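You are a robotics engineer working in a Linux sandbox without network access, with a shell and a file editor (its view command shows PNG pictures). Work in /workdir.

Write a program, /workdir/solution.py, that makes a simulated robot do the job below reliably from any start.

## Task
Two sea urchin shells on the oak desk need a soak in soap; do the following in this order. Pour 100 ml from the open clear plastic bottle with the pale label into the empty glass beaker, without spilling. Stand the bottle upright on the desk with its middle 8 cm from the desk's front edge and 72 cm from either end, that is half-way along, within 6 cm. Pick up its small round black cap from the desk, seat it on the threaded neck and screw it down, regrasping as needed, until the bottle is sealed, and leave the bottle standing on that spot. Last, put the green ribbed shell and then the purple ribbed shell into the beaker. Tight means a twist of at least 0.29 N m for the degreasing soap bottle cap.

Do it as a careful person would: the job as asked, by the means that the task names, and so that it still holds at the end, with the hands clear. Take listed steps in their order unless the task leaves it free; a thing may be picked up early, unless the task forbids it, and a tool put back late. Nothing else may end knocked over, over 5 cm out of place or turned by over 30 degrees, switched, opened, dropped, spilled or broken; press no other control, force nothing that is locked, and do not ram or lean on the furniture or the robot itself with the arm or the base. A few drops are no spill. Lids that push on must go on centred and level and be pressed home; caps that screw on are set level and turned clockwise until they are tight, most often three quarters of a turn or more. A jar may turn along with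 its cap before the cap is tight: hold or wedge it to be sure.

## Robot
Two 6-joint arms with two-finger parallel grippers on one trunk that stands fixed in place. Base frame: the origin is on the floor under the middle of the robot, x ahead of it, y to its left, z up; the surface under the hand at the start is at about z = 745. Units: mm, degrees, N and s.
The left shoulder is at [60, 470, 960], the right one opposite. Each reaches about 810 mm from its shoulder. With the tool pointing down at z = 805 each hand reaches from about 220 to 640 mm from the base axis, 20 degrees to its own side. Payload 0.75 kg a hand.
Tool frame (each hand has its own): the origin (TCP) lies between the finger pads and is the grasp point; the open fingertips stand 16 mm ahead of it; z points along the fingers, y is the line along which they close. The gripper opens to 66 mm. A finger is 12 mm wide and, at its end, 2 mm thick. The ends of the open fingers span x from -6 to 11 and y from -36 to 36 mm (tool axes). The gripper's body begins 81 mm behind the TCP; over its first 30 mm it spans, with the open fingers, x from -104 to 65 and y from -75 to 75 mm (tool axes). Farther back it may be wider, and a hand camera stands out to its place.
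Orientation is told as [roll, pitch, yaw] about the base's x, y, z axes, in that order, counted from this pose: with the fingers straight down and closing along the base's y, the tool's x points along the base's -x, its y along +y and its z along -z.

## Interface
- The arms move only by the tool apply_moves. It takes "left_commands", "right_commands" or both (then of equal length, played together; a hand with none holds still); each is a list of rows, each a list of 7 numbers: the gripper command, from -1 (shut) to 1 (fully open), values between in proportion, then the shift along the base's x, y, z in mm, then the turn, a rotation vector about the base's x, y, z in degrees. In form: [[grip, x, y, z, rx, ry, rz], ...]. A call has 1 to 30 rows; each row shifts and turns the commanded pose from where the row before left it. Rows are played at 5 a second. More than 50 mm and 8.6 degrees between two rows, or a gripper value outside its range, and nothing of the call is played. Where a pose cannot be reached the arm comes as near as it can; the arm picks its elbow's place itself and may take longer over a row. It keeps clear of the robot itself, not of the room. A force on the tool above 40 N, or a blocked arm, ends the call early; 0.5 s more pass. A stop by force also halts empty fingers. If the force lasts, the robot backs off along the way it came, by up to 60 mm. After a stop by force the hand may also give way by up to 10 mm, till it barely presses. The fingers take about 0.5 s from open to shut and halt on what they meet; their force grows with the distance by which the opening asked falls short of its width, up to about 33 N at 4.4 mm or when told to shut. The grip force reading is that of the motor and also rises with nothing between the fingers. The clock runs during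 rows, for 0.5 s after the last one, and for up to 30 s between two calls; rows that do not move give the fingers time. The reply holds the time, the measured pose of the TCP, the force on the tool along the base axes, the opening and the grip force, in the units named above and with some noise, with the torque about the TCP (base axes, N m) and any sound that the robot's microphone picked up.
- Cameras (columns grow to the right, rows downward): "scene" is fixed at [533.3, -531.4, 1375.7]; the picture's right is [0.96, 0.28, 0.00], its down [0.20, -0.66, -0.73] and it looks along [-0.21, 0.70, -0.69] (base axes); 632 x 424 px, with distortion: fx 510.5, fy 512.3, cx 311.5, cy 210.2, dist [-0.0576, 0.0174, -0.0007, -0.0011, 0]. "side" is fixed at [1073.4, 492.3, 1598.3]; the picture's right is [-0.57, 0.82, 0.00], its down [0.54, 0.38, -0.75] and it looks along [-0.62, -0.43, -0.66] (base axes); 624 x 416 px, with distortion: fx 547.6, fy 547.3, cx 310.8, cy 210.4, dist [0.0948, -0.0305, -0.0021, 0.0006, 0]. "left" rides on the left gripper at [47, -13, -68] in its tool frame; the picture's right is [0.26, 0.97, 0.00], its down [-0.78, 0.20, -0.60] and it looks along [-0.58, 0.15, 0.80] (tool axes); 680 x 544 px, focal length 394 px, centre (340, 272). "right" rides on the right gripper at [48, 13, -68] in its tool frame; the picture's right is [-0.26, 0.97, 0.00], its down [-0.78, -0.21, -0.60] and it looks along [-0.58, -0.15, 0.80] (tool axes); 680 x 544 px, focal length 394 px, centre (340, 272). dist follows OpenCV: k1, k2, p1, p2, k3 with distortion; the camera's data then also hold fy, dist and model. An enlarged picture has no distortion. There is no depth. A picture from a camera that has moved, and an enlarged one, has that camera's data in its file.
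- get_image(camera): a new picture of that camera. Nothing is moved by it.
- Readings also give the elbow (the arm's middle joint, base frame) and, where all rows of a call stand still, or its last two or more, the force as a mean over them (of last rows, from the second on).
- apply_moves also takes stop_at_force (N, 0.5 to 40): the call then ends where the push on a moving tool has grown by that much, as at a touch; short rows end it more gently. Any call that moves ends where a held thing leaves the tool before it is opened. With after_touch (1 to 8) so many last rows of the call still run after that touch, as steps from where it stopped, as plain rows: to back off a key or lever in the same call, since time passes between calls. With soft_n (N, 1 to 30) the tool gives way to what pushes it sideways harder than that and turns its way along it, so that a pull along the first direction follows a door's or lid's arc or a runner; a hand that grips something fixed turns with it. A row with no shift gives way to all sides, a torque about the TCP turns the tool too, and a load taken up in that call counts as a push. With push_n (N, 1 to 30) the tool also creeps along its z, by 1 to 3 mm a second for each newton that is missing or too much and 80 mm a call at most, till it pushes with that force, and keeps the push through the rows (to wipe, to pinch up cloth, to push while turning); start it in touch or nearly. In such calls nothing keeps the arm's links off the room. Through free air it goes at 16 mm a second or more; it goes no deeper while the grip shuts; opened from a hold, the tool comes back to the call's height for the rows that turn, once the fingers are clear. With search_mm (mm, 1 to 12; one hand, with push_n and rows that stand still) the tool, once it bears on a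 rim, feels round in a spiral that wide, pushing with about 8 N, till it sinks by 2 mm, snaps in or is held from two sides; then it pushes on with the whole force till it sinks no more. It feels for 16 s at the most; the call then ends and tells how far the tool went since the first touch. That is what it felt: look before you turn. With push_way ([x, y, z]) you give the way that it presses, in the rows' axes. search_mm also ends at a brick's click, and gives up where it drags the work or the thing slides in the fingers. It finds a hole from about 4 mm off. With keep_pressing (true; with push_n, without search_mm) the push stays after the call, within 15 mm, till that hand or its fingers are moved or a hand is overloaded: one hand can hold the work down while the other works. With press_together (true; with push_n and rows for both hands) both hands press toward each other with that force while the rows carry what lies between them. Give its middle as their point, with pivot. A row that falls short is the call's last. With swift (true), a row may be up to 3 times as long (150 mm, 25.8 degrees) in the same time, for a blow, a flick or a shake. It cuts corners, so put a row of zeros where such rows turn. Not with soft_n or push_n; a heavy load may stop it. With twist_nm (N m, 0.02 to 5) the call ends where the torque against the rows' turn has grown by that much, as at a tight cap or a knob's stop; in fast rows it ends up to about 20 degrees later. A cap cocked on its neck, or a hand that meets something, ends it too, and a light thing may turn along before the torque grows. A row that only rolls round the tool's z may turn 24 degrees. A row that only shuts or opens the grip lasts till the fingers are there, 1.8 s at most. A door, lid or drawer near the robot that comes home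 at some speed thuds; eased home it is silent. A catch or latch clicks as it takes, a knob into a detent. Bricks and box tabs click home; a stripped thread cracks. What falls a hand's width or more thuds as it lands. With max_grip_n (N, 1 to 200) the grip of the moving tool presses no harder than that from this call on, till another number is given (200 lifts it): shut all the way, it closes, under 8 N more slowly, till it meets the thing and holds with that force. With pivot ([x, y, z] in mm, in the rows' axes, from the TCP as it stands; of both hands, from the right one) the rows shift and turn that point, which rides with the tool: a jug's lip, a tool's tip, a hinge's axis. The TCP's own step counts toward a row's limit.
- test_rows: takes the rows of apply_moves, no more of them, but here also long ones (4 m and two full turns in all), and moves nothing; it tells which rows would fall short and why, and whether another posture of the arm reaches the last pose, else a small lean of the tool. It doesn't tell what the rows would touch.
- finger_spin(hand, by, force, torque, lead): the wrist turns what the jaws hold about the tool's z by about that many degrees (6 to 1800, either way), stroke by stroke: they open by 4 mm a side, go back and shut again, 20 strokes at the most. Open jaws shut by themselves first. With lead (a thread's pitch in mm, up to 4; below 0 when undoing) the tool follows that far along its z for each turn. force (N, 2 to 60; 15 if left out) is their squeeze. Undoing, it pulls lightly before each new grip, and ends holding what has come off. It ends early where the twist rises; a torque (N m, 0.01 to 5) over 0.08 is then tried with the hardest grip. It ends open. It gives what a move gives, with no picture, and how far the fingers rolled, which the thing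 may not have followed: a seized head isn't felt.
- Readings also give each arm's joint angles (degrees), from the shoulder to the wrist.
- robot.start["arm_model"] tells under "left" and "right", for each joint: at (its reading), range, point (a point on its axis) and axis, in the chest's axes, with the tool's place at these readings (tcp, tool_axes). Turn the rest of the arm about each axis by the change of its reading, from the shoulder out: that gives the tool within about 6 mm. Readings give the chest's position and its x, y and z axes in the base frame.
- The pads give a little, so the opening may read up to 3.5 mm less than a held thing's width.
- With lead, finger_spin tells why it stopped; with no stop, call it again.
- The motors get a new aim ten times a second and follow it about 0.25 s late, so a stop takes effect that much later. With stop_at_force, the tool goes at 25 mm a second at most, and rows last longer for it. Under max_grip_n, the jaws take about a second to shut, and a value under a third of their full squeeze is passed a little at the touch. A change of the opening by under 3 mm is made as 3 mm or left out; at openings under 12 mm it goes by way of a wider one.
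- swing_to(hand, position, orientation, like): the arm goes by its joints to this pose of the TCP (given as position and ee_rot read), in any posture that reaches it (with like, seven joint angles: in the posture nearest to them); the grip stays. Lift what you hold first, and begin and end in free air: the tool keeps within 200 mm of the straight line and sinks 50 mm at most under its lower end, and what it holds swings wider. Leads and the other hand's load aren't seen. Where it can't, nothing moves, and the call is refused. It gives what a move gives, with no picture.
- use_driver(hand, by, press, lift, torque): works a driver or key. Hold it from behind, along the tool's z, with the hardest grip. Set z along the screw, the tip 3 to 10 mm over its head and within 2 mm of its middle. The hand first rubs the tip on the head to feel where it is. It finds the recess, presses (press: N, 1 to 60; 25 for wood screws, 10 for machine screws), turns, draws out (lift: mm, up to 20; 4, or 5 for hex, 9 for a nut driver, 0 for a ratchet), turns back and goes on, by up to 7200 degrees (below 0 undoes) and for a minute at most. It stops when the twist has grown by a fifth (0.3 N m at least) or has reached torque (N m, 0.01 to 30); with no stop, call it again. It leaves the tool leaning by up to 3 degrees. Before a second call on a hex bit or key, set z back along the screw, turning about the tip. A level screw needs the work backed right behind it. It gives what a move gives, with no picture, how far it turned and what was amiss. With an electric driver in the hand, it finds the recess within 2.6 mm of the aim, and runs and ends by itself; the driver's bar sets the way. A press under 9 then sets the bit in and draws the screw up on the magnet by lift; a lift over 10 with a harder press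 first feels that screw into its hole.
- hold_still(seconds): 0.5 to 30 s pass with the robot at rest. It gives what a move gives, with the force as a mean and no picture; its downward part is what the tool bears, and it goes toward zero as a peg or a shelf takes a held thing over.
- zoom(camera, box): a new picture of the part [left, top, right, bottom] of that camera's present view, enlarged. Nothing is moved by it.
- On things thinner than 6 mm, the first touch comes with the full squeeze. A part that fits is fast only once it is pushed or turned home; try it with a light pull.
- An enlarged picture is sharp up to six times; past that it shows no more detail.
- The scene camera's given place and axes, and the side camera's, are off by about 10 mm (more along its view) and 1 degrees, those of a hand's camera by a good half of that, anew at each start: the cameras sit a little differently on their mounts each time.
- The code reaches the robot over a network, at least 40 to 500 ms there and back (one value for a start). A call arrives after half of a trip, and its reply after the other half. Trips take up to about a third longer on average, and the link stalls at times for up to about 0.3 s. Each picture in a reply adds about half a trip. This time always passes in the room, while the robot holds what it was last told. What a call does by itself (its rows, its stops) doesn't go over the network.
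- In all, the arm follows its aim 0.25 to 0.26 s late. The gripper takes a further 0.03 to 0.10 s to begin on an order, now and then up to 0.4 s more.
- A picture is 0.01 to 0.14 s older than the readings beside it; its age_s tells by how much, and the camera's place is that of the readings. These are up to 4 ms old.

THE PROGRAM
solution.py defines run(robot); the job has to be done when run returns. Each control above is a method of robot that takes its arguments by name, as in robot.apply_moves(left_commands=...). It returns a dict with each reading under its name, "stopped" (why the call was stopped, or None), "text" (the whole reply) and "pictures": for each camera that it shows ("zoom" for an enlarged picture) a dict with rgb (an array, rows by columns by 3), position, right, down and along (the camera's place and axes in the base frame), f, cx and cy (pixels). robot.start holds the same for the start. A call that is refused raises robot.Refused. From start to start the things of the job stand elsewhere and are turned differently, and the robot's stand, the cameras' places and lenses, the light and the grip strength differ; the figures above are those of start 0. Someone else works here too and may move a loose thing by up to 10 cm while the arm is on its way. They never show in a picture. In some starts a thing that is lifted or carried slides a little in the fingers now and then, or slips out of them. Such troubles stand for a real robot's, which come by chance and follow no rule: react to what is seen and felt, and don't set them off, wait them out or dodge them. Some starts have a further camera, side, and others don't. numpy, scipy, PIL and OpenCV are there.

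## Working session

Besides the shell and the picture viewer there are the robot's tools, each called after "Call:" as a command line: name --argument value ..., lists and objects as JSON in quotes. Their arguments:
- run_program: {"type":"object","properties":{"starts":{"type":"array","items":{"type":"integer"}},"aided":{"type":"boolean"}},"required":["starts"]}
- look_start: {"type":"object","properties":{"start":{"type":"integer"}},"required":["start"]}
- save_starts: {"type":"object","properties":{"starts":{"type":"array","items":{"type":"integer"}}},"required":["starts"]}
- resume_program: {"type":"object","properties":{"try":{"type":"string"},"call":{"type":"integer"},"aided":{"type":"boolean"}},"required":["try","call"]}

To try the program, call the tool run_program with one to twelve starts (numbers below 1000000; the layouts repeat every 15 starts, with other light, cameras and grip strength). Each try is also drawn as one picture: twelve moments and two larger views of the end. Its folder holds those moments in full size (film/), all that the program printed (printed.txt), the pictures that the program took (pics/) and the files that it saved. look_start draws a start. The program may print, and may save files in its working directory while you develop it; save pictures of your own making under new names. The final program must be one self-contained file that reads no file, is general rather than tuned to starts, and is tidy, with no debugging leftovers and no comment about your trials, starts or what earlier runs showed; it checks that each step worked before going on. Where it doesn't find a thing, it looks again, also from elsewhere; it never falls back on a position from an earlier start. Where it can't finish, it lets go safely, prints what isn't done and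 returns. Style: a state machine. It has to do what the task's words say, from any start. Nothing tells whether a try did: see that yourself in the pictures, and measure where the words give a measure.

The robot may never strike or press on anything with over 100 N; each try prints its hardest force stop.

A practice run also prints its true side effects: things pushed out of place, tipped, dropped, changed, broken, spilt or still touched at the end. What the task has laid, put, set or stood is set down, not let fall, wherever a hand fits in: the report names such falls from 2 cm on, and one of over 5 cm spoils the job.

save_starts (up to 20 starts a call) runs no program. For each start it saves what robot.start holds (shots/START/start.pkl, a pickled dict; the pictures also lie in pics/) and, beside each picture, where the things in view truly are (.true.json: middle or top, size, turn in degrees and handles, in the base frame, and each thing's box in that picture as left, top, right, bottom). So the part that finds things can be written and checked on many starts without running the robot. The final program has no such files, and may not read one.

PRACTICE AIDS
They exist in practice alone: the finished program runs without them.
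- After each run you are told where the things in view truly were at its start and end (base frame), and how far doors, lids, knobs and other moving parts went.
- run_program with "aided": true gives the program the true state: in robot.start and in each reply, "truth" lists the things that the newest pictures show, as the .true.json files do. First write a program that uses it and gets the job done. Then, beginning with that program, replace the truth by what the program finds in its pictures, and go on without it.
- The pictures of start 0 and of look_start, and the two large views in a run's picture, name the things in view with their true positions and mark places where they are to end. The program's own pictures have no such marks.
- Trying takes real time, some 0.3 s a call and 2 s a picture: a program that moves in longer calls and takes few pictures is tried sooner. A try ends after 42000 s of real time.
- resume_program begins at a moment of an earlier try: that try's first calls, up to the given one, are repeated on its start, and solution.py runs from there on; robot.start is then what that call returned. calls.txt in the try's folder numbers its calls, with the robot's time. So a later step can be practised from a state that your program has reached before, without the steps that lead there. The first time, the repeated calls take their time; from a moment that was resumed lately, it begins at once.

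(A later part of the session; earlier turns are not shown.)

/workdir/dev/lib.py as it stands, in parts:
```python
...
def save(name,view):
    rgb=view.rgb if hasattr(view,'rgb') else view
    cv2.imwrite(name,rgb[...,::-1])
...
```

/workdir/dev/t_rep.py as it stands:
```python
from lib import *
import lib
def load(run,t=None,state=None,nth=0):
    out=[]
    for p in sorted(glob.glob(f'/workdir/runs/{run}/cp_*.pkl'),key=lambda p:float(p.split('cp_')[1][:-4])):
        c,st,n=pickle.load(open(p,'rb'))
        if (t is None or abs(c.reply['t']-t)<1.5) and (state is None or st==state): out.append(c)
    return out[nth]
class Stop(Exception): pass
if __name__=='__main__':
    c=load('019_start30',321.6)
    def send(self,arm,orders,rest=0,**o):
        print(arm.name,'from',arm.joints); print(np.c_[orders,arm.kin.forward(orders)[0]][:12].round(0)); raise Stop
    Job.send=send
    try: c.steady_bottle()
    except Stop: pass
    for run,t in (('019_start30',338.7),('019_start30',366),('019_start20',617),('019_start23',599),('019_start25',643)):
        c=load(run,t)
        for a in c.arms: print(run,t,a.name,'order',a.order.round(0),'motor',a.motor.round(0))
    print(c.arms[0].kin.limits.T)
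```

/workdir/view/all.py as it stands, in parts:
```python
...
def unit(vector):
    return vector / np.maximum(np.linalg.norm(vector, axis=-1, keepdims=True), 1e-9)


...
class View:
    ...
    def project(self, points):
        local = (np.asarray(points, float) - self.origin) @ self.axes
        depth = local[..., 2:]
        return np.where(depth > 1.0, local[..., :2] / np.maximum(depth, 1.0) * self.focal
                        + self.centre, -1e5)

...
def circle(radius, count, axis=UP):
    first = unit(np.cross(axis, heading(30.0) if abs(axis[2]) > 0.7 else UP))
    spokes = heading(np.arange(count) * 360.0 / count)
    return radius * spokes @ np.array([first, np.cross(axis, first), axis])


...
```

View /workdir/view/m.png

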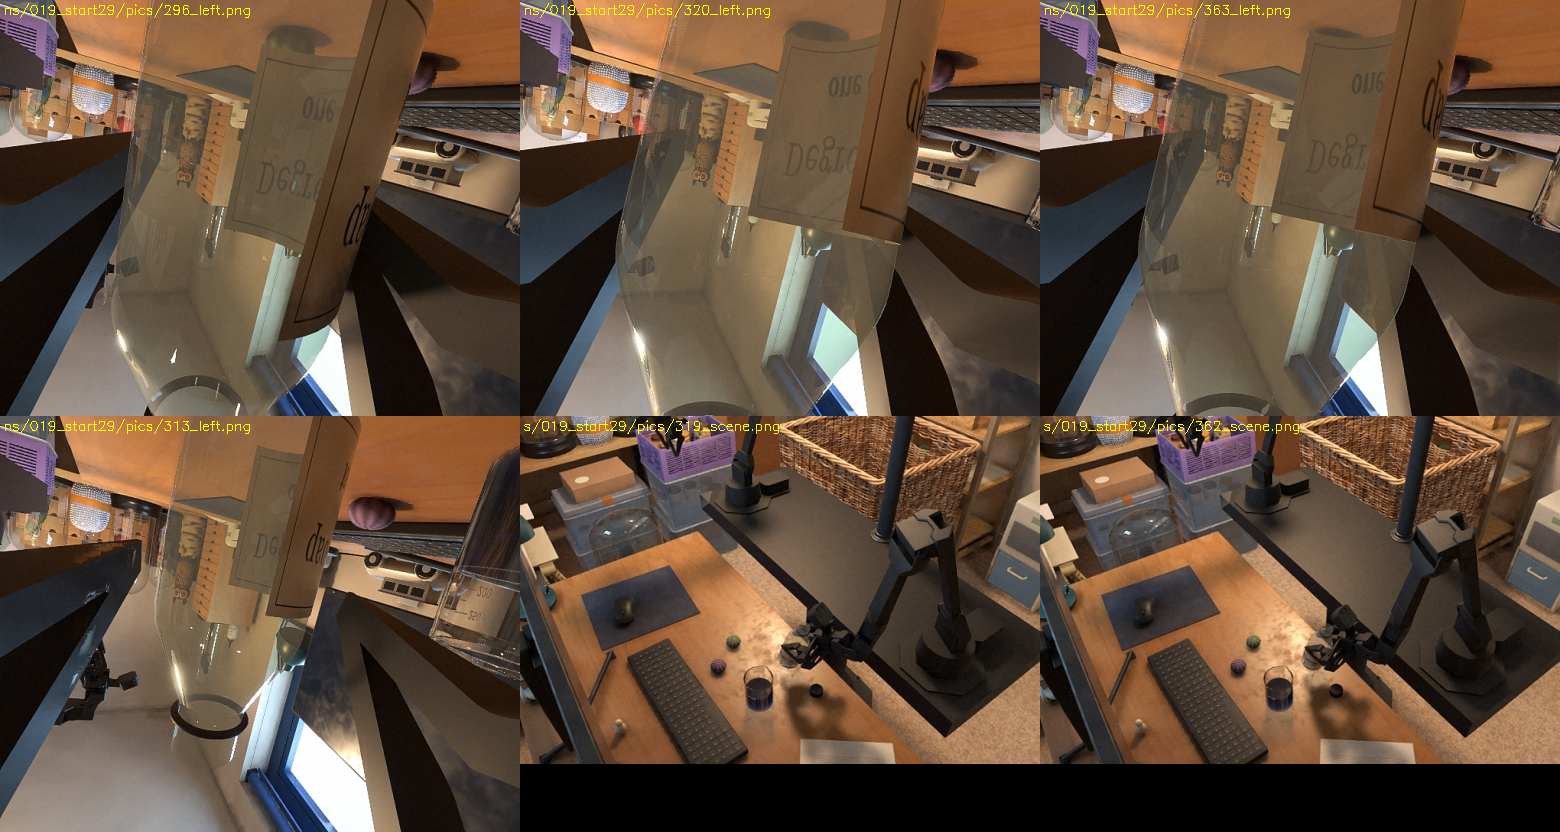

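```bash
cd /workdir/dev && cat > t_g2.py <<'EOF'
from t_rep import *
def kept(run): return pickle.load(open(f'/workdir/runs/{run}/kept.pkl','rb'))
def gviews(k): return [k[n] for n in k if n[0]=='g' and n[1:].isdigit()]
def crop(v,bk,z0=-12,z1=70):
    p=v.project(np.vstack([circle(42.,24)+bk+z*UP for z in (z0,z1)])); a=np.maximum(p.min(0).astype(int),0); b=p.max(0).astype(int)
    return v.rgb[a[1]:b[1],a[0]:b[0]]
def rect(v,bk,scale=3.):
    """the picture laid on an upright plane through the beaker's axis"""
    s=unit((bk-v.origin)*[1,1,0]); u=np.cross(s,UP)
    z,x=np.meshgrid(np.arange(75,-25,-1/scale),np.arange(-45,45,1/scale),indexing='ij')
    return cv2.remap(v.rgb,v.project(bk+x[...,None]*u+z[...,None]*UP).astype(np.float32),None,cv2.INTER_LINEAR)
if __name__=='__main__':
    rows=[]
    for s in (29,22,24,26):
        k=kept(f'019_start{s}'); g=gviews(k); bk=k['bk']
        print(s,'elev %.0f dist %.0f'%(np.degrees(np.arcsin(unit(k['gref'].origin-bk-30*UP)[2])),np.linalg.norm(k['gref'].origin-bk)))
        rows.append(np.hstack([rect(v,bk) for v in (k['gref'],g[3],g[len(g)*2//3],g[-1],k['gend'])]))
    save('/workdir/view/m.png',np.vstack(rows))
EOF
python3 t_g2.py
```

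```text
29 elev 20 dist 242
22 elev 20 dist 292
24 elev 20 dist 351
26 elev 20 dist 243
```

View /workdir/view/m.png

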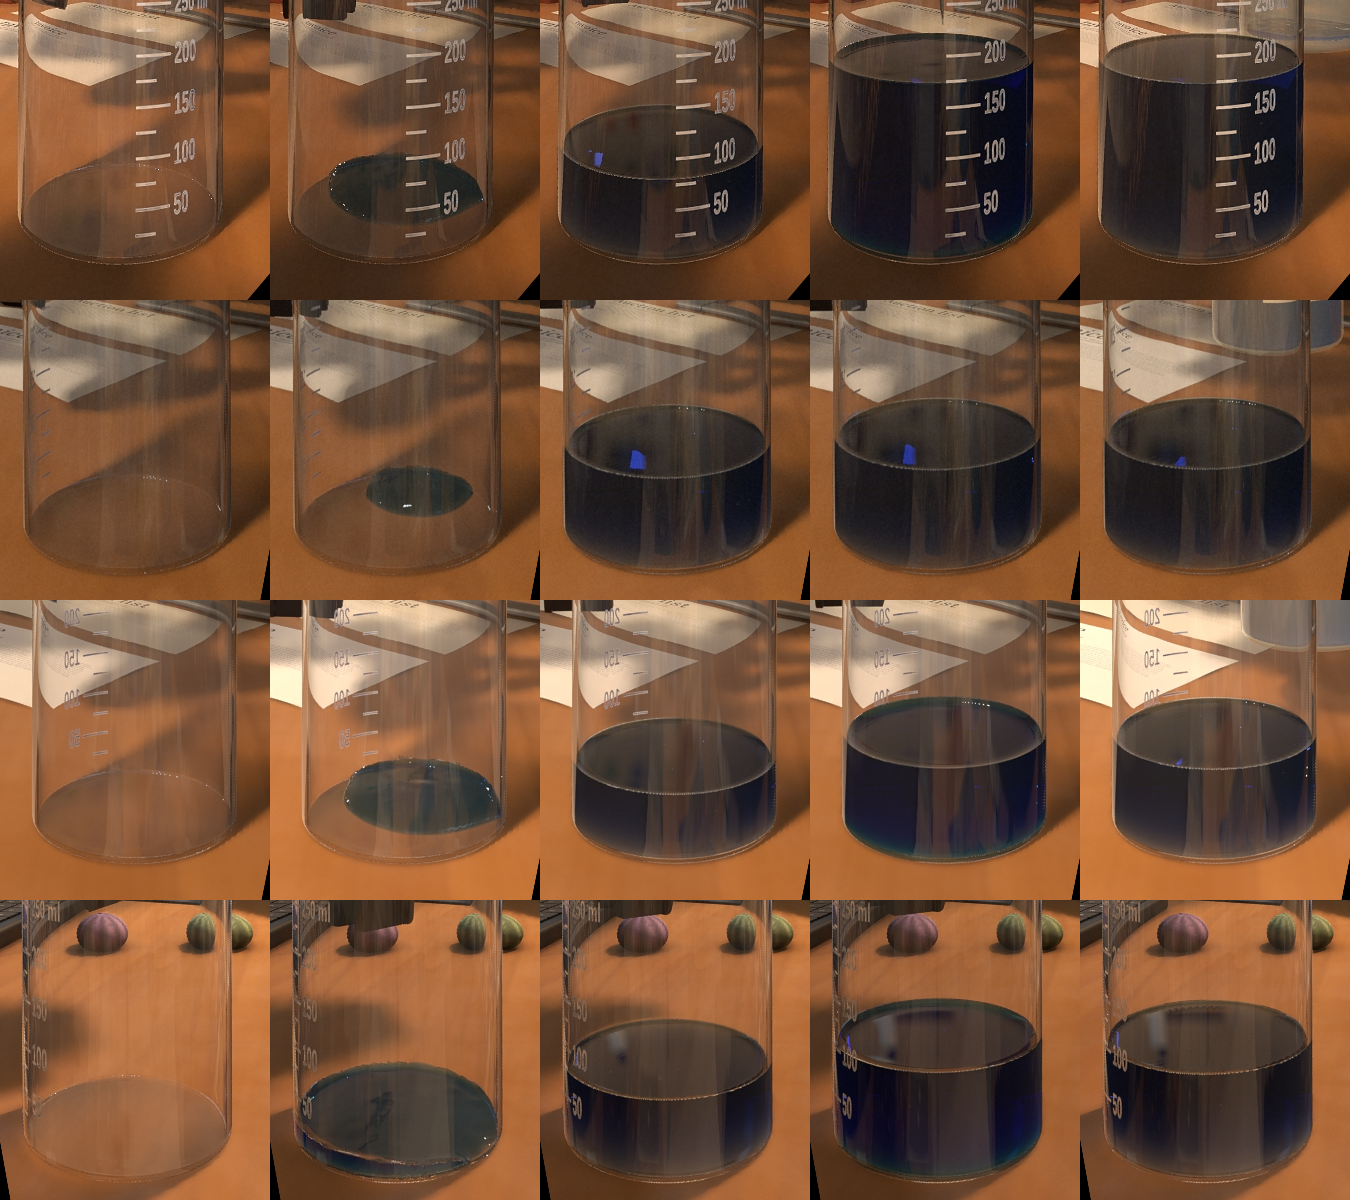

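```bash
cd /workdir; wc -l src/*.py dev/*.py; cat src/p00_head.py src/p10_geom.py src/p20_arm.py
```

```text
    25 src/p00_head.py
   149 src/p10_geom.py
   154 src/p20_arm.py
   108 src/p30_calib.py
    97 src/p40_rig.py
   213 src/p50_sight.py
   168 src/p60_world.py
   163 src/p70_crew.py
   130 src/p75_hold.py
    94 src/p78_handle.py
   236 src/p80_pour.py
   168 src/p85_cap.py
    86 src/p88_shell.py
   242 src/p90_job.py
    11 dev/cal_all.py
    50 dev/errs.py
    33 dev/fit.py
    37 dev/kin.py
   101 dev/lib.py
     8 dev/mkcache.py
    90 dev/sfm.py
    12 dev/t_cal.py
    19 dev/t_crop.py
    44 dev/t_desk.py
     7 dev/t_edge.py
     9 dev/t_find.py
    18 dev/t_g2.py
     5 dev/t_gauge.py
    17 dev/t_grip.py
    10 dev/t_head.py
    21 dev/t_kin.py
    18 dev/t_map.py
    16 dev/t_obj.py
    19 dev/t_obs.py
    16 dev/t_plan.py
     6 dev/t_plan2.py
    13 dev/t_plate.py
    28 dev/t_prof.py
     7 dev/t_pv.py
    14 dev/t_pv2.py
    16 dev/t_reach.py
    20 dev/t_rep.py
    18 dev/t_rep2.py
    13 dev/t_rep3.py
    52 dev/t_rich.py
     9 dev/t_rim.py
     5 dev/t_show.py
    12 dev/t_unroll.py
    14 dev/t_w.py
  2821 total
"""Pour soap into a beaker, stand and cap the bottle, and put two shells in to soak.

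The hand cameras first calibrate the arms (the zero errors of the joints and the
cameras' mounts), so that things can be measured and reached to about a millimetre.
A state machine (class Job) then does the steps in turn and checks each of them.
Units are mm, degrees, N and ml; places are in the robot's base frame.
"""
import collections
import contextlib
import copy
import itertools
from dataclasses import dataclass

import cv2
import numpy as np
from scipy import ndimage, sparse
from scipy.optimize import least_squares
from scipy.sparse.csgraph import dijkstra
from scipy.spatial.distance import cdist
from scipy.spatial.transform import Rotation


POUR_ML = 100.0
DESK_HEIGHT, DESK_LENGTH = 745.0, 1440.0
SPOT_DEPTH = 80.0           # the bottle is to stand this far from the desk's front edge

# ---------------------------------------------------------------------------
# Geometry
# ---------------------------------------------------------------------------

UP = np.array([0.0, 0.0, 1.0])
LEVEL = np.eye(3)[:2]                       # the two level directions
TOOL_DOWN = np.diag([-1.0, 1.0, -1.0])      # the tool's axes at orientation [0, 0, 0]


def axis_turn(axis, angle):
    """Rotation about base axis 0, 1 or 2; angle may be an array."""
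    angle = np.radians(angle)
    cos, sin = np.cos(angle), np.sin(angle)
    i, j = (axis + 1) % 3, (axis + 2) % 3
    turn = np.zeros(np.shape(angle) + (3, 3))
    turn[..., axis, axis] = 1.0
    turn[..., i, i] = turn[..., j, j] = cos
    turn[..., j, i], turn[..., i, j] = sin, -sin
    return turn


def from_rotvec(vector):
    return Rotation.from_rotvec(np.array(vector, float), degrees=True).as_matrix()


def to_rotvec(turn):
    return Rotation.from_matrix(turn).as_rotvec(degrees=True)


def flipped(matrix):
    return np.swapaxes(matrix, -1, -2)


def unit(vector):
    return vector / np.maximum(np.linalg.norm(vector, axis=-1, keepdims=True), 1e-9)


def heading(angle):
    """Level unit vector at this angle from the base's x."""
    angle = np.radians(angle)
    return np.stack([np.cos(angle), np.sin(angle), np.zeros_like(angle)], axis=-1)


def bearing(vector):
    return np.degrees(np.arctan2(vector[..., 1], vector[..., 0]))


def wrapped(angle):
    return (angle + 180.0) % 360.0 - 180.0


def level_distance(a, b):
    return np.linalg.norm((np.asarray(a) - b)[..., :2], axis=-1)


def tool_axes(azimuth, dip, roll=0.0):
    """Axes of a tool that points towards azimuth, dip below level, rolled about its z."""
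    return axis_turn(2, azimuth) @ axis_turn(1, dip - 90.0) @ TOOL_DOWN @ axis_turn(2, roll)


def grid(*values):
    """Every combination of the given values, as one flat array for each."""
    return [part.ravel() for part in np.meshgrid(*map(np.float64, values), indexing="ij")]


class Kinematics:
    """Closed-form kinematics of one arm. Joint vectors have six angles, counted the
    same way round on both arms; all methods also take stacks of them."""

    USED = [0, 1, 3, 4, 5, 6]               # of the seven joint readings
    FLANGE = np.array([[0.0, 0.0, 1.0], [0.0, 1.0, 0.0], [-1.0, 0.0, 0.0]])

    def __init__(self, model, chest):
        points = np.array(model["point"]) + chest
        self.shoulder, elbow, wrist = points[1], points[3], points[5]
        mirror = np.sign(model["axis"][0][2])
        self.signs = np.array([mirror, 1.0, 1.0, mirror, 1.0, mirror])
        self.limits = np.sort(np.array(model["range"])[self.USED] * self.signs[:, None])
        self.upper_arm = np.linalg.norm(elbow - self.shoulder)
        self.forearm = np.linalg.norm(wrist - elbow)
        self.hand = np.linalg.norm(np.array(model["tcp"]) + chest - wrist)
        lean = np.degrees(np.arccos((elbow - self.shoulder)[2] / self.upper_arm))
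        ahead = (elbow - self.shoulder) @ heading(mirror * model["at"][0])
        self.crank = np.copysign(lean, ahead) - model["at"][1]

    def from_reading(self, angles):
        return np.array(angles, float)[self.USED] * self.signs

    def to_reading(self, joints):
        return np.insert(joints * self.signs, 2, 0.0).tolist()

    def chain(self, joints):
        """TCP, tool axes, and the elbow's and the wrist's places."""
        joints = np.moveaxis(np.asarray(joints, float), -1, 0)
        waist = axis_turn(2, joints[0])
        upper = waist @ axis_turn(1, joints[1] + self.crank)
        fore = waist @ axis_turn(1, joints[1] + joints[2] - 90.0)
        elbow = self.shoulder + self.upper_arm * upper[..., 2]
        wrist = elbow + self.forearm * fore[..., 0]
        axes = (fore @ axis_turn(0, joints[3]) @ axis_turn(1, joints[4])
                @ axis_turn(0, joints[5]) @ self.FLANGE)
        return wrist + self.hand * axes[..., 2], axes, elbow, wrist

    def forward(self, joints):
        return self.chain(joints)[:2]

    def inverse(self, place, axes, bend=1.0):
        """Elbow-up joints (NaN out of reach); bend is the sign of the wrist's bend."""
        span = place - self.hand * axes[..., 2] - self.shoulder
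        out, far = np.hypot(span[..., 0], span[..., 1]), np.linalg.norm(span, axis=-1)
        a, b = self.upper_arm, self.forearm
        with np.errstate(invalid="ignore"):
            at_shoulder = np.degrees(np.arccos((a * a + far * far - b * b) / (2 * a * far)))
            at_elbow = np.degrees(np.arccos((a * a + b * b - far * far) / (2 * a * b)))
        waist = bearing(span)
        shoulder = np.degrees(np.arctan2(out, span[..., 2])) - at_shoulder - self.crank
        elbow = 180.0 - at_elbow + self.crank
        fore = axis_turn(2, waist) @ axis_turn(1, shoulder + elbow - 90.0)
        rest = flipped(fore) @ axes @ self.FLANGE.T
        roll = np.arctan2(bend * rest[..., 1, 0], -bend * rest[..., 2, 0])
        pitch = bend * np.arccos(np.clip(rest[..., 0, 0], -1.0, 1.0))
        spin = np.arctan2(bend * rest[..., 0, 1], bend * rest[..., 0, 2])
        return np.stack([waist, shoulder, elbow, *np.degrees([roll, pitch, spin])], axis=-1)

    def straight(self, poses, bend):
        """Closely spaced joints on the straight lines through these (place, axes)."""
        parts = []
        for (start, start_axes), (end, end_axes) in zip(poses, poses[1:]):
            turn = to_rotvec(end_axes @ start_axes.T)
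            count = int(max(np.linalg.norm(end - start), 2.0 * np.linalg.norm(turn)) / 6.0) + 2
            share = np.linspace(0.0, 1.0, count)[1:, None]
            parts.append(self.inverse(start + share * (end - start),
                                      from_rotvec(share * turn) @ start_axes, bend))
        return np.vstack(parts)

    def weight_torques(self, joints):
        """Rough torque (N m) that the arm's own weight puts on each joint."""
        _, axes, elbow, wrist = self.chain(joints)
        hinge = heading(joints[0] + 90.0)
        along = unit(wrist - elbow)
        spindles = [UP, hinge, hinge, along, from_rotvec(along * joints[3]) @ hinge, axes[:, 2]]
        pivots = [self.shoulder, self.shoulder, elbow, wrist, wrist, wrist]
        masses = [(0.0, self.shoulder), (0.8, 0.32 * self.shoulder + 0.68 * elbow),
                  (0.8, 0.65 * elbow + 0.35 * wrist), (0.3, 0.16 * elbow + 0.84 * wrist),
                  (0.4, wrist + 47.0 * axes[:, 2]), (0.85, wrist + axes @ [-20.0, 0.0, 115.0])]
        return np.array([sum(-9.81e-3 * kg * np.cross(at - pivots[j], UP) @ spindles[j]
                             for kg, at in masses[j:]) for j in range(6)])


# ---------------------------------------------------------------------------
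# Arms and cameras
# ---------------------------------------------------------------------------

NO_LOAD = np.zeros((0, 4))
BEST_SIGHT = np.array([18.0, 0.0, 16.0])    # the hand's camera looks past this, tool axes


class Setback(Exception):
    """A step did not work; the state machine decides how to go on."""


class Missing(Setback):
    """A thing is not where it was thought to be."""

    def __init__(self, name, how="is no longer where it was"):
        super().__init__(f"the {name} {how}")
        self.name = name


class Arm:
    """What is known of one arm: its readings, its calibration and its last order.

    The joints are soft and sticky, so each order leads the wanted angle by the joint's
    sag and friction. What that estimate misses is learnt from the readings."""

    SAG = np.array([0.0, 0.13, 0.075, 0.4, 0.3, 0.0])           # degrees per N m
    STICK = np.array([0.10, 0.45, 0.38, 0.13, 0.18, 0.14])      # degrees
    STICK_PER_LOAD = np.array([0.0, 0.055, 0.0, 0.0, 0.0, 0.0])

    def __init__(self, name, start):
        self.name = name
        self.side = 1.0 if name == "left" else -1.0
        self.kin = Kinematics(start["arm_model"][name], np.array(start["chest position"]))
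        self.zero = np.zeros(6)             # true joint angles less the readings
        self.mount = np.zeros(6)            # the camera's true shift and turn, tool axes
        self.grip = 1.0
        self.hold = None                    # how a held thing sits in the fingers
        self.home = self.kin.inverse(np.array([300.0, self.side * 480.0, 1100.0]), TOOL_DOWN)
        self.way = np.ones(6)               # which way each joint last moved
        self.extra_lead = np.zeros((2, 6))  # learnt, for moving down and up
        self.read(start)
        self.resync()
        place, axes = self.pose
        self.read_camera = (start["pictures"][name]["position"] - place) @ axes

    def read(self, reply):
        self.read_place = np.array(reply[self.name + "_position"], float)
        self.width = reply[self.name + "_width"]
        self.force = np.array(reply.get(self.name + "_mean force", reply[self.name + "_force"]))
        self.moment = np.array(reply[self.name + "_moment"])
        motor = self.kin.from_reading(reply[self.name + "_joint angles"])
        places = self.kin.forward(motor + np.vstack([np.zeros(6), 0.1 * np.eye(6)]))[0]
        slopes = (places[1:] - places[0]).T / 0.1
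        self.motor = motor + np.linalg.pinv(slopes) @ (self.read_place - places[0])

    def resync(self):
        """Takes up the order anew after the robot has changed it by itself."""
        self.order = self.motor - self.SAG * self.kin.weight_torques(self.motor)

    @property
    def joints(self):
        return self.motor + self.zero

    @property
    def pose(self):
        return self.kin.forward(self.joints)

    @property
    def load(self):
        """Balls over what the hand holds, tool axes."""
        return self.hold.load if self.hold else NO_LOAD

    @property
    def camera(self):
        """The camera's place in tool axes."""
        return self.read_camera + self.mount[:3]

    def solve(self, place, axes):
        """Joints for this pose in the arm's present posture."""
        return self.kin.inverse(place, axes, np.sign(self.joints[4]))

    def lead(self, motor, way):
        weight = self.kin.weight_torques(motor)
        stick = self.STICK + self.STICK_PER_LOAD * np.abs(weight)
        return way * stick - self.SAG * weight + np.where(way > 0, *self.extra_lead[::-1])

    def orders_along(self, path):
        """The orders that make the joints follow a path of true angles."""
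        orders, last = [], self.motor
        for motor in np.asarray(path) - self.zero:
            moves = np.abs(motor - last) > 0.03
            self.way = np.where(moves, np.sign(motor - last), self.way)
            last = np.where(moves, motor, last)
            orders.append(motor + self.lead(motor, self.way))
        return np.array(orders)

    def learn(self):
        """Called at rest in free air: keeps what the last lead lacked."""
        missed = self.order - self.motor - self.lead(self.motor, self.way)
        self.extra_lead[(self.way > 0).astype(int), np.arange(6)] += 0.8 * missed

    def rows(self, orders):
        """Rows of apply_moves that lead from the last order through these."""
        places, axes = self.kin.forward(np.vstack([self.order, orders]))
        turns = to_rotvec(axes[1:] @ flipped(axes[:-1]))
        grips = np.full((len(orders), 1), self.grip)
        return np.hstack([grips, np.diff(places, axis=0), turns]).tolist()

    def true_camera(self, motor, origin, axes, errors=None):
        """Where the hand's camera truly is, given its place as read (also for stacks)."""
        zero, mount = (self.zero, self.mount) if errors is None else (errors[:6], errors[6:])
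        read_place, read_axes = self.kin.forward(motor)
        place, tool = self.kin.forward(motor + zero)
        offset = np.einsum("...ji,...j->...i", read_axes, origin - read_place) + mount[:3]
        return (place + np.einsum("...ij,...j->...i", tool, offset),
                tool @ from_rotvec(mount[3:]) @ flipped(read_axes) @ axes)


class View:
    """One picture with its pinhole camera."""

    def __init__(self, picture, arm=None):
        self.rgb = np.ascontiguousarray(picture["rgb"])
        self.focal = np.array([picture["f"], picture.get("fy", picture["f"])], float)
        self.centre = np.array([picture["cx"], picture["cy"]]) - 0.5
        if np.any(picture.get("dist", 0.0)):
            matrix = np.vstack([np.column_stack([np.diag(self.focal), self.centre]), UP])
            self.rgb = cv2.undistort(self.rgb, matrix, np.array(picture["dist"], float))
        axes = np.column_stack([picture["right"], picture["down"], picture["along"]])
        self.read_origin = np.array(picture["position"], float)
        self.read_axes = Rotation.from_matrix(axes).as_matrix()
        self.arm = arm
        if arm:
            self.motor, self.width = arm.motor, arm.width
        self.place()

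    def place(self):
        """Sets the camera's pose from the arm's present calibration."""
        self.origin, self.axes, self.tones = self.read_origin, self.read_axes, None
        if self.arm:
            self.origin, self.axes = self.arm.true_camera(self.motor, self.origin, self.axes)

    def project(self, points):
        local = (np.asarray(points, float) - self.origin) @ self.axes
        depth = local[..., 2:]
        return np.where(depth > 1.0, local[..., :2] / np.maximum(depth, 1.0) * self.focal
                        + self.centre, -1e5)

    def local_rays(self, pixels):
        flat = (np.asarray(pixels, float) - self.centre) / self.focal
        return unit(np.concatenate([flat, np.ones_like(flat[..., :1])], axis=-1))
```

```bash
cd /workdir; cat src/p30_calib.py src/p40_rig.py; 
```

```text
# ---------------------------------------------------------------------------
# Self-calibration
# ---------------------------------------------------------------------------

# How far off things may be: six joint zeros, then the camera's shift and turn.
ERROR_SPREAD = np.array([0.5, 0.4, 0.5, 2.0, 2.0, 5.0, 7.0, 7.0, 8.0, 0.6, 0.6, 0.6])


def features(view):
    grey = cv2.createCLAHE(2.0, (6, 6)).apply(cv2.cvtColor(view.rgb, cv2.COLOR_RGB2GRAY))
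    sift = cv2.SIFT_create(2500, contrastThreshold=0.015, enable_precise_upscale=True)
    points, looks = sift.detectAndCompute(grey, None)
    if len(points) < 2:
        return np.zeros((2, 2)), np.zeros((2, 128), np.float32)
    return np.array([p.pt for p in points]), np.sqrt(looks / looks.sum(axis=1, keepdims=True))


def matched_rays(one, other, found_one, found_other, most=40):
    """Camera rays of the spots that two views share, or None if there are too few."""
    likeness = found_one[1] @ found_other[1].T
    index = np.arange(len(likeness))
    best = likeness.argmax(axis=1)
    mutual = likeness.argmax(axis=0)[best] == index
    first = likeness[index, best]
    likeness[index, best] = -1.0
    good = mutual & (1.0 - first < 0.64 * (1.0 - likeness.max(axis=1)))
    pixels_a, pixels_b = found_one[0][good], found_other[0][best[good]]
    rays_a, rays_b = one.local_rays(pixels_a), other.local_rays(pixels_b)
    skew = np.cross(rays_a @ one.axes.T, rays_b @ other.axes.T) @ unit(other.origin - one.origin)
    on_fingers = np.linalg.norm(pixels_a - pixels_b, axis=1) < 4.0
    keep = (np.abs(skew) < 0.2) & ~on_fingers
    rays_a, rays_b, pixels_a = rays_a[keep], rays_b[keep], pixels_a[keep]
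    if len(rays_a) < 12:
        return None
    _, fits = cv2.findEssentialMat(rays_a[:, :2] / rays_a[:, 2:], rays_b[:, :2] / rays_b[:, 2:],
                                   np.eye(3), cv2.USAC_MAGSAC, 0.999, 1.5 / one.focal[0])
    if fits is None or fits.sum() < 12:
        return None
    # Spread the chosen matches over the picture: one from each cell first.
    fits = np.flatnonzero(fits)
    cells = (pixels_a[fits] // 50) @ [1, 100]
    rank = np.array([np.sum(cells[:k] == cells[k]) for k in range(len(cells))])
    chosen = fits[np.argsort(rank, kind="stable")[:most]]
    return rays_a[chosen], rays_b[chosen]


class Calibration:
    """Finds both arms' errors from the spots that pictures of the hand cameras share:
    with the right errors, the two rays to each spot meet."""

    def __init__(self, arms):
        self.arms = arms
        self.views, self.found, self.pairs = [], [], []
        self.covariance = np.diag(np.tile(ERROR_SPREAD, 2) ** 2)

    def add(self, view):
        found = features(view)
        for k, other in enumerate(self.views):
            if np.linalg.norm(other.origin - view.origin) > 20.0:
                rays = matched_rays(other, view, self.found[k], found)
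                if rays:
                    self.pairs.append((np.full(len(rays[0]), k),
                                       np.full(len(rays[0]), len(self.views)), *rays))
        self.views.append(view)
        self.found.append(found)

    def solve(self):
        if not self.pairs:
            return
        first, second, rays_a, rays_b = map(np.concatenate, zip(*self.pairs))
        motor = np.array([v.motor for v in self.views])
        read_origin = np.array([v.read_origin for v in self.views])
        read_axes = np.array([v.read_axes for v in self.views])
        spread = np.tile(ERROR_SPREAD, 2)

        def misses(scaled):
            origin, axes = read_origin.copy(), read_axes.copy()
            for arm, errors in zip(self.arms, (scaled * spread).reshape(2, -1)):
                own = np.array([v.arm is arm for v in self.views])
                origin[own], axes[own] = arm.true_camera(motor[own], origin[own], axes[own], errors)
            a = np.einsum("nij,nj->ni", axes[first], rays_a)
            b = np.einsum("nij,nj->ni", axes[second], rays_b)
            base = unit(origin[second] - origin[first])
            off_a, off_b = np.cross(base, a), np.cross(base, b)
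            slope = np.sqrt(np.sum(off_a ** 2 + off_b ** 2, axis=1))
            return np.degrees(np.sum(off_a * b, axis=1) / np.maximum(slope, 0.1))

        scaled = np.zeros(len(spread))
        for reach in np.r_[np.geomspace(4.0, 0.1, 12), [0.1] * 4]:
            miss = misses(scaled)
            slopes = np.column_stack([(misses(scaled + step) - miss) / 1e-3
                                      for step in 1e-3 * np.eye(len(spread))])
            weight = 1.0 / (4.0 * (reach ** 2 + miss ** 2))
            normal = slopes.T @ (slopes * weight[:, None]) + np.eye(len(spread))
            scaled -= np.linalg.solve(normal, slopes.T @ (weight * miss) + scaled)
        self.covariance = np.linalg.inv(normal) * np.outer(spread, spread)
        self.agreement = np.mean(np.abs(miss) < 0.25)
        for arm, errors in zip(self.arms, (scaled * spread).reshape(2, -1)):
            arm.zero, arm.mount = errors[:6], errors[6:]
        for view in self.views:
            view.place()

    def doubt(self, arm):
        """How well (mm) the fingertips' place is known as seen from the arm's camera."""
        first = 12 * self.arms.index(arm)
        return np.sqrt(np.diag(self.covariance)[first + 6:first + 9].max())


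# ---------------------------------------------------------------------------
# Moving and looking
# ---------------------------------------------------------------------------

class Rig:
    """The robot's controls in terms of true joint angles and true camera poses."""

    def __init__(self, robot):
        self.robot = robot
        self.arms = [Arm(name, robot.start) for name in ("left", "right")]
        self.reply = robot.start

    def other(self, arm):
        return self.arms[1 - self.arms.index(arm)]

    def call(self, control, **arguments):
        try:
            self.reply = getattr(self.robot, control)(**arguments)
        except self.robot.Refused as refusal:
            raise Setback(f"{control} was refused: {refusal}") from None
        for arm in self.arms:
            arm.read(self.reply)
        return self.reply

    def send(self, arm, orders, rest=0, **options):
        """Plays orders, then rest rows at the last one. Returns why it stopped, if it did."""
        run_up = np.linspace(arm.order, orders[0], int(np.abs(orders[0] - arm.order).max() / 9) + 2)
        orders = np.vstack([run_up[1:-1], orders, np.tile(orders[-1], (rest, 1))])
        for first in range(0, len(orders), 30):
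            part = orders[first:first + 30]
            reply = self.call("apply_moves", **{arm.name + "_commands": arm.rows(part)}, **options)
            arm.order = part[-1]
            if reply["stopped"]:
                arm.resync()
                if "left the tool" in reply["stopped"] and arm.hold:
                    raise Missing(arm.hold.name, "has slipped out of the fingers")
                return reply["stopped"]
        return None

    def follow(self, arm, path, speed=30.0, rest=1, **options):
        """Moves through the joint angles of path, at up to speed mm a row."""
        path = np.vstack([arm.joints, path])
        fine = np.vstack([np.linspace(a, b, 8, endpoint=False) for a, b in zip(path, path[1:])]
                         + [path[-1:]])
        travel = np.linalg.norm(np.diff(arm.kin.forward(fine)[0], axis=0), axis=1)
        swing = np.abs(np.diff(fine, axis=0))
        swing = np.maximum(swing.max(axis=1), to_turned(arm.kin.forward(fine)[1]))
        along = np.r_[0.0, np.cumsum(np.maximum(travel, 4.5 * swing) + 1e-6)]
        count = int(np.ceil(along[-1] / speed + 1.0))
        pace = np.minimum(np.minimum(np.arange(count) + 1, count - np.arange(count)), 2)
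        stations = np.cumsum(pace) / pace.sum() * along[-1]
        steps = np.column_stack([np.interp(stations, along, column) for column in fine.T])
        stopped = self.send(arm, arm.orders_along(steps), rest, **options)
        if stopped and not options:
            raise Setback(f"the {arm.name} arm was stopped: {stopped}")
        return stopped

    def settle(self, arm, joints, within=0.8):
        """Corrects the arm, in free air, until its tool is within so many mm of the aim."""
        place, axes = arm.kin.forward(joints)
        for _ in range(6):
            arm.learn()
            now_place, now_axes = arm.pose
            if (np.linalg.norm(now_place - place) < within
                    and np.linalg.norm(to_rotvec(now_axes @ axes.T)) < 0.6 * within):
                return
            self.send(arm, arm.orders_along([joints]), rest=3)

    def pause(self, seconds):
        self.call("hold_still", seconds=seconds)

    def set_grip(self, arm, opening, force=200.0):
        """Opens the fingers to so many mm; 0 shuts them on what they meet."""
        arm.grip = float(np.clip(opening / 33.0 - 1.0, -1.0, 1.0))
        self.send(arm, arm.order[None], rest=6 if opening == 0 else 3, max_grip_n=force)

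    def look(self, arm):
        return View(self.robot.get_image(camera=arm.name)["pictures"][arm.name], arm)

    def zoom(self, view, points):
        """An enlarged picture of these points, from the hand camera that took view."""
        pixels = view.project(points)
        size = view.rgb.shape[1::-1]
        half = np.maximum(np.ptp(pixels, axis=0) / 2.0 + 4.0, np.array(size) / 12.0)
        middle = (pixels.min(axis=0) + pixels.max(axis=0)) / 2.0
        box = np.clip([middle - half, middle + half], 0, size)
        if np.any(box[1] - box[0] < 30.0):
            return view
        reply = self.robot.zoom(camera=view.arm.name, box=box.astype(int).ravel().tolist())
        return View(reply["pictures"]["zoom"], view.arm)


def to_turned(axes):
    """Angles between the successive orientations of a stack."""
    return np.linalg.norm(to_rotvec(axes[1:] @ flipped(axes[:-1])), axis=1)
```

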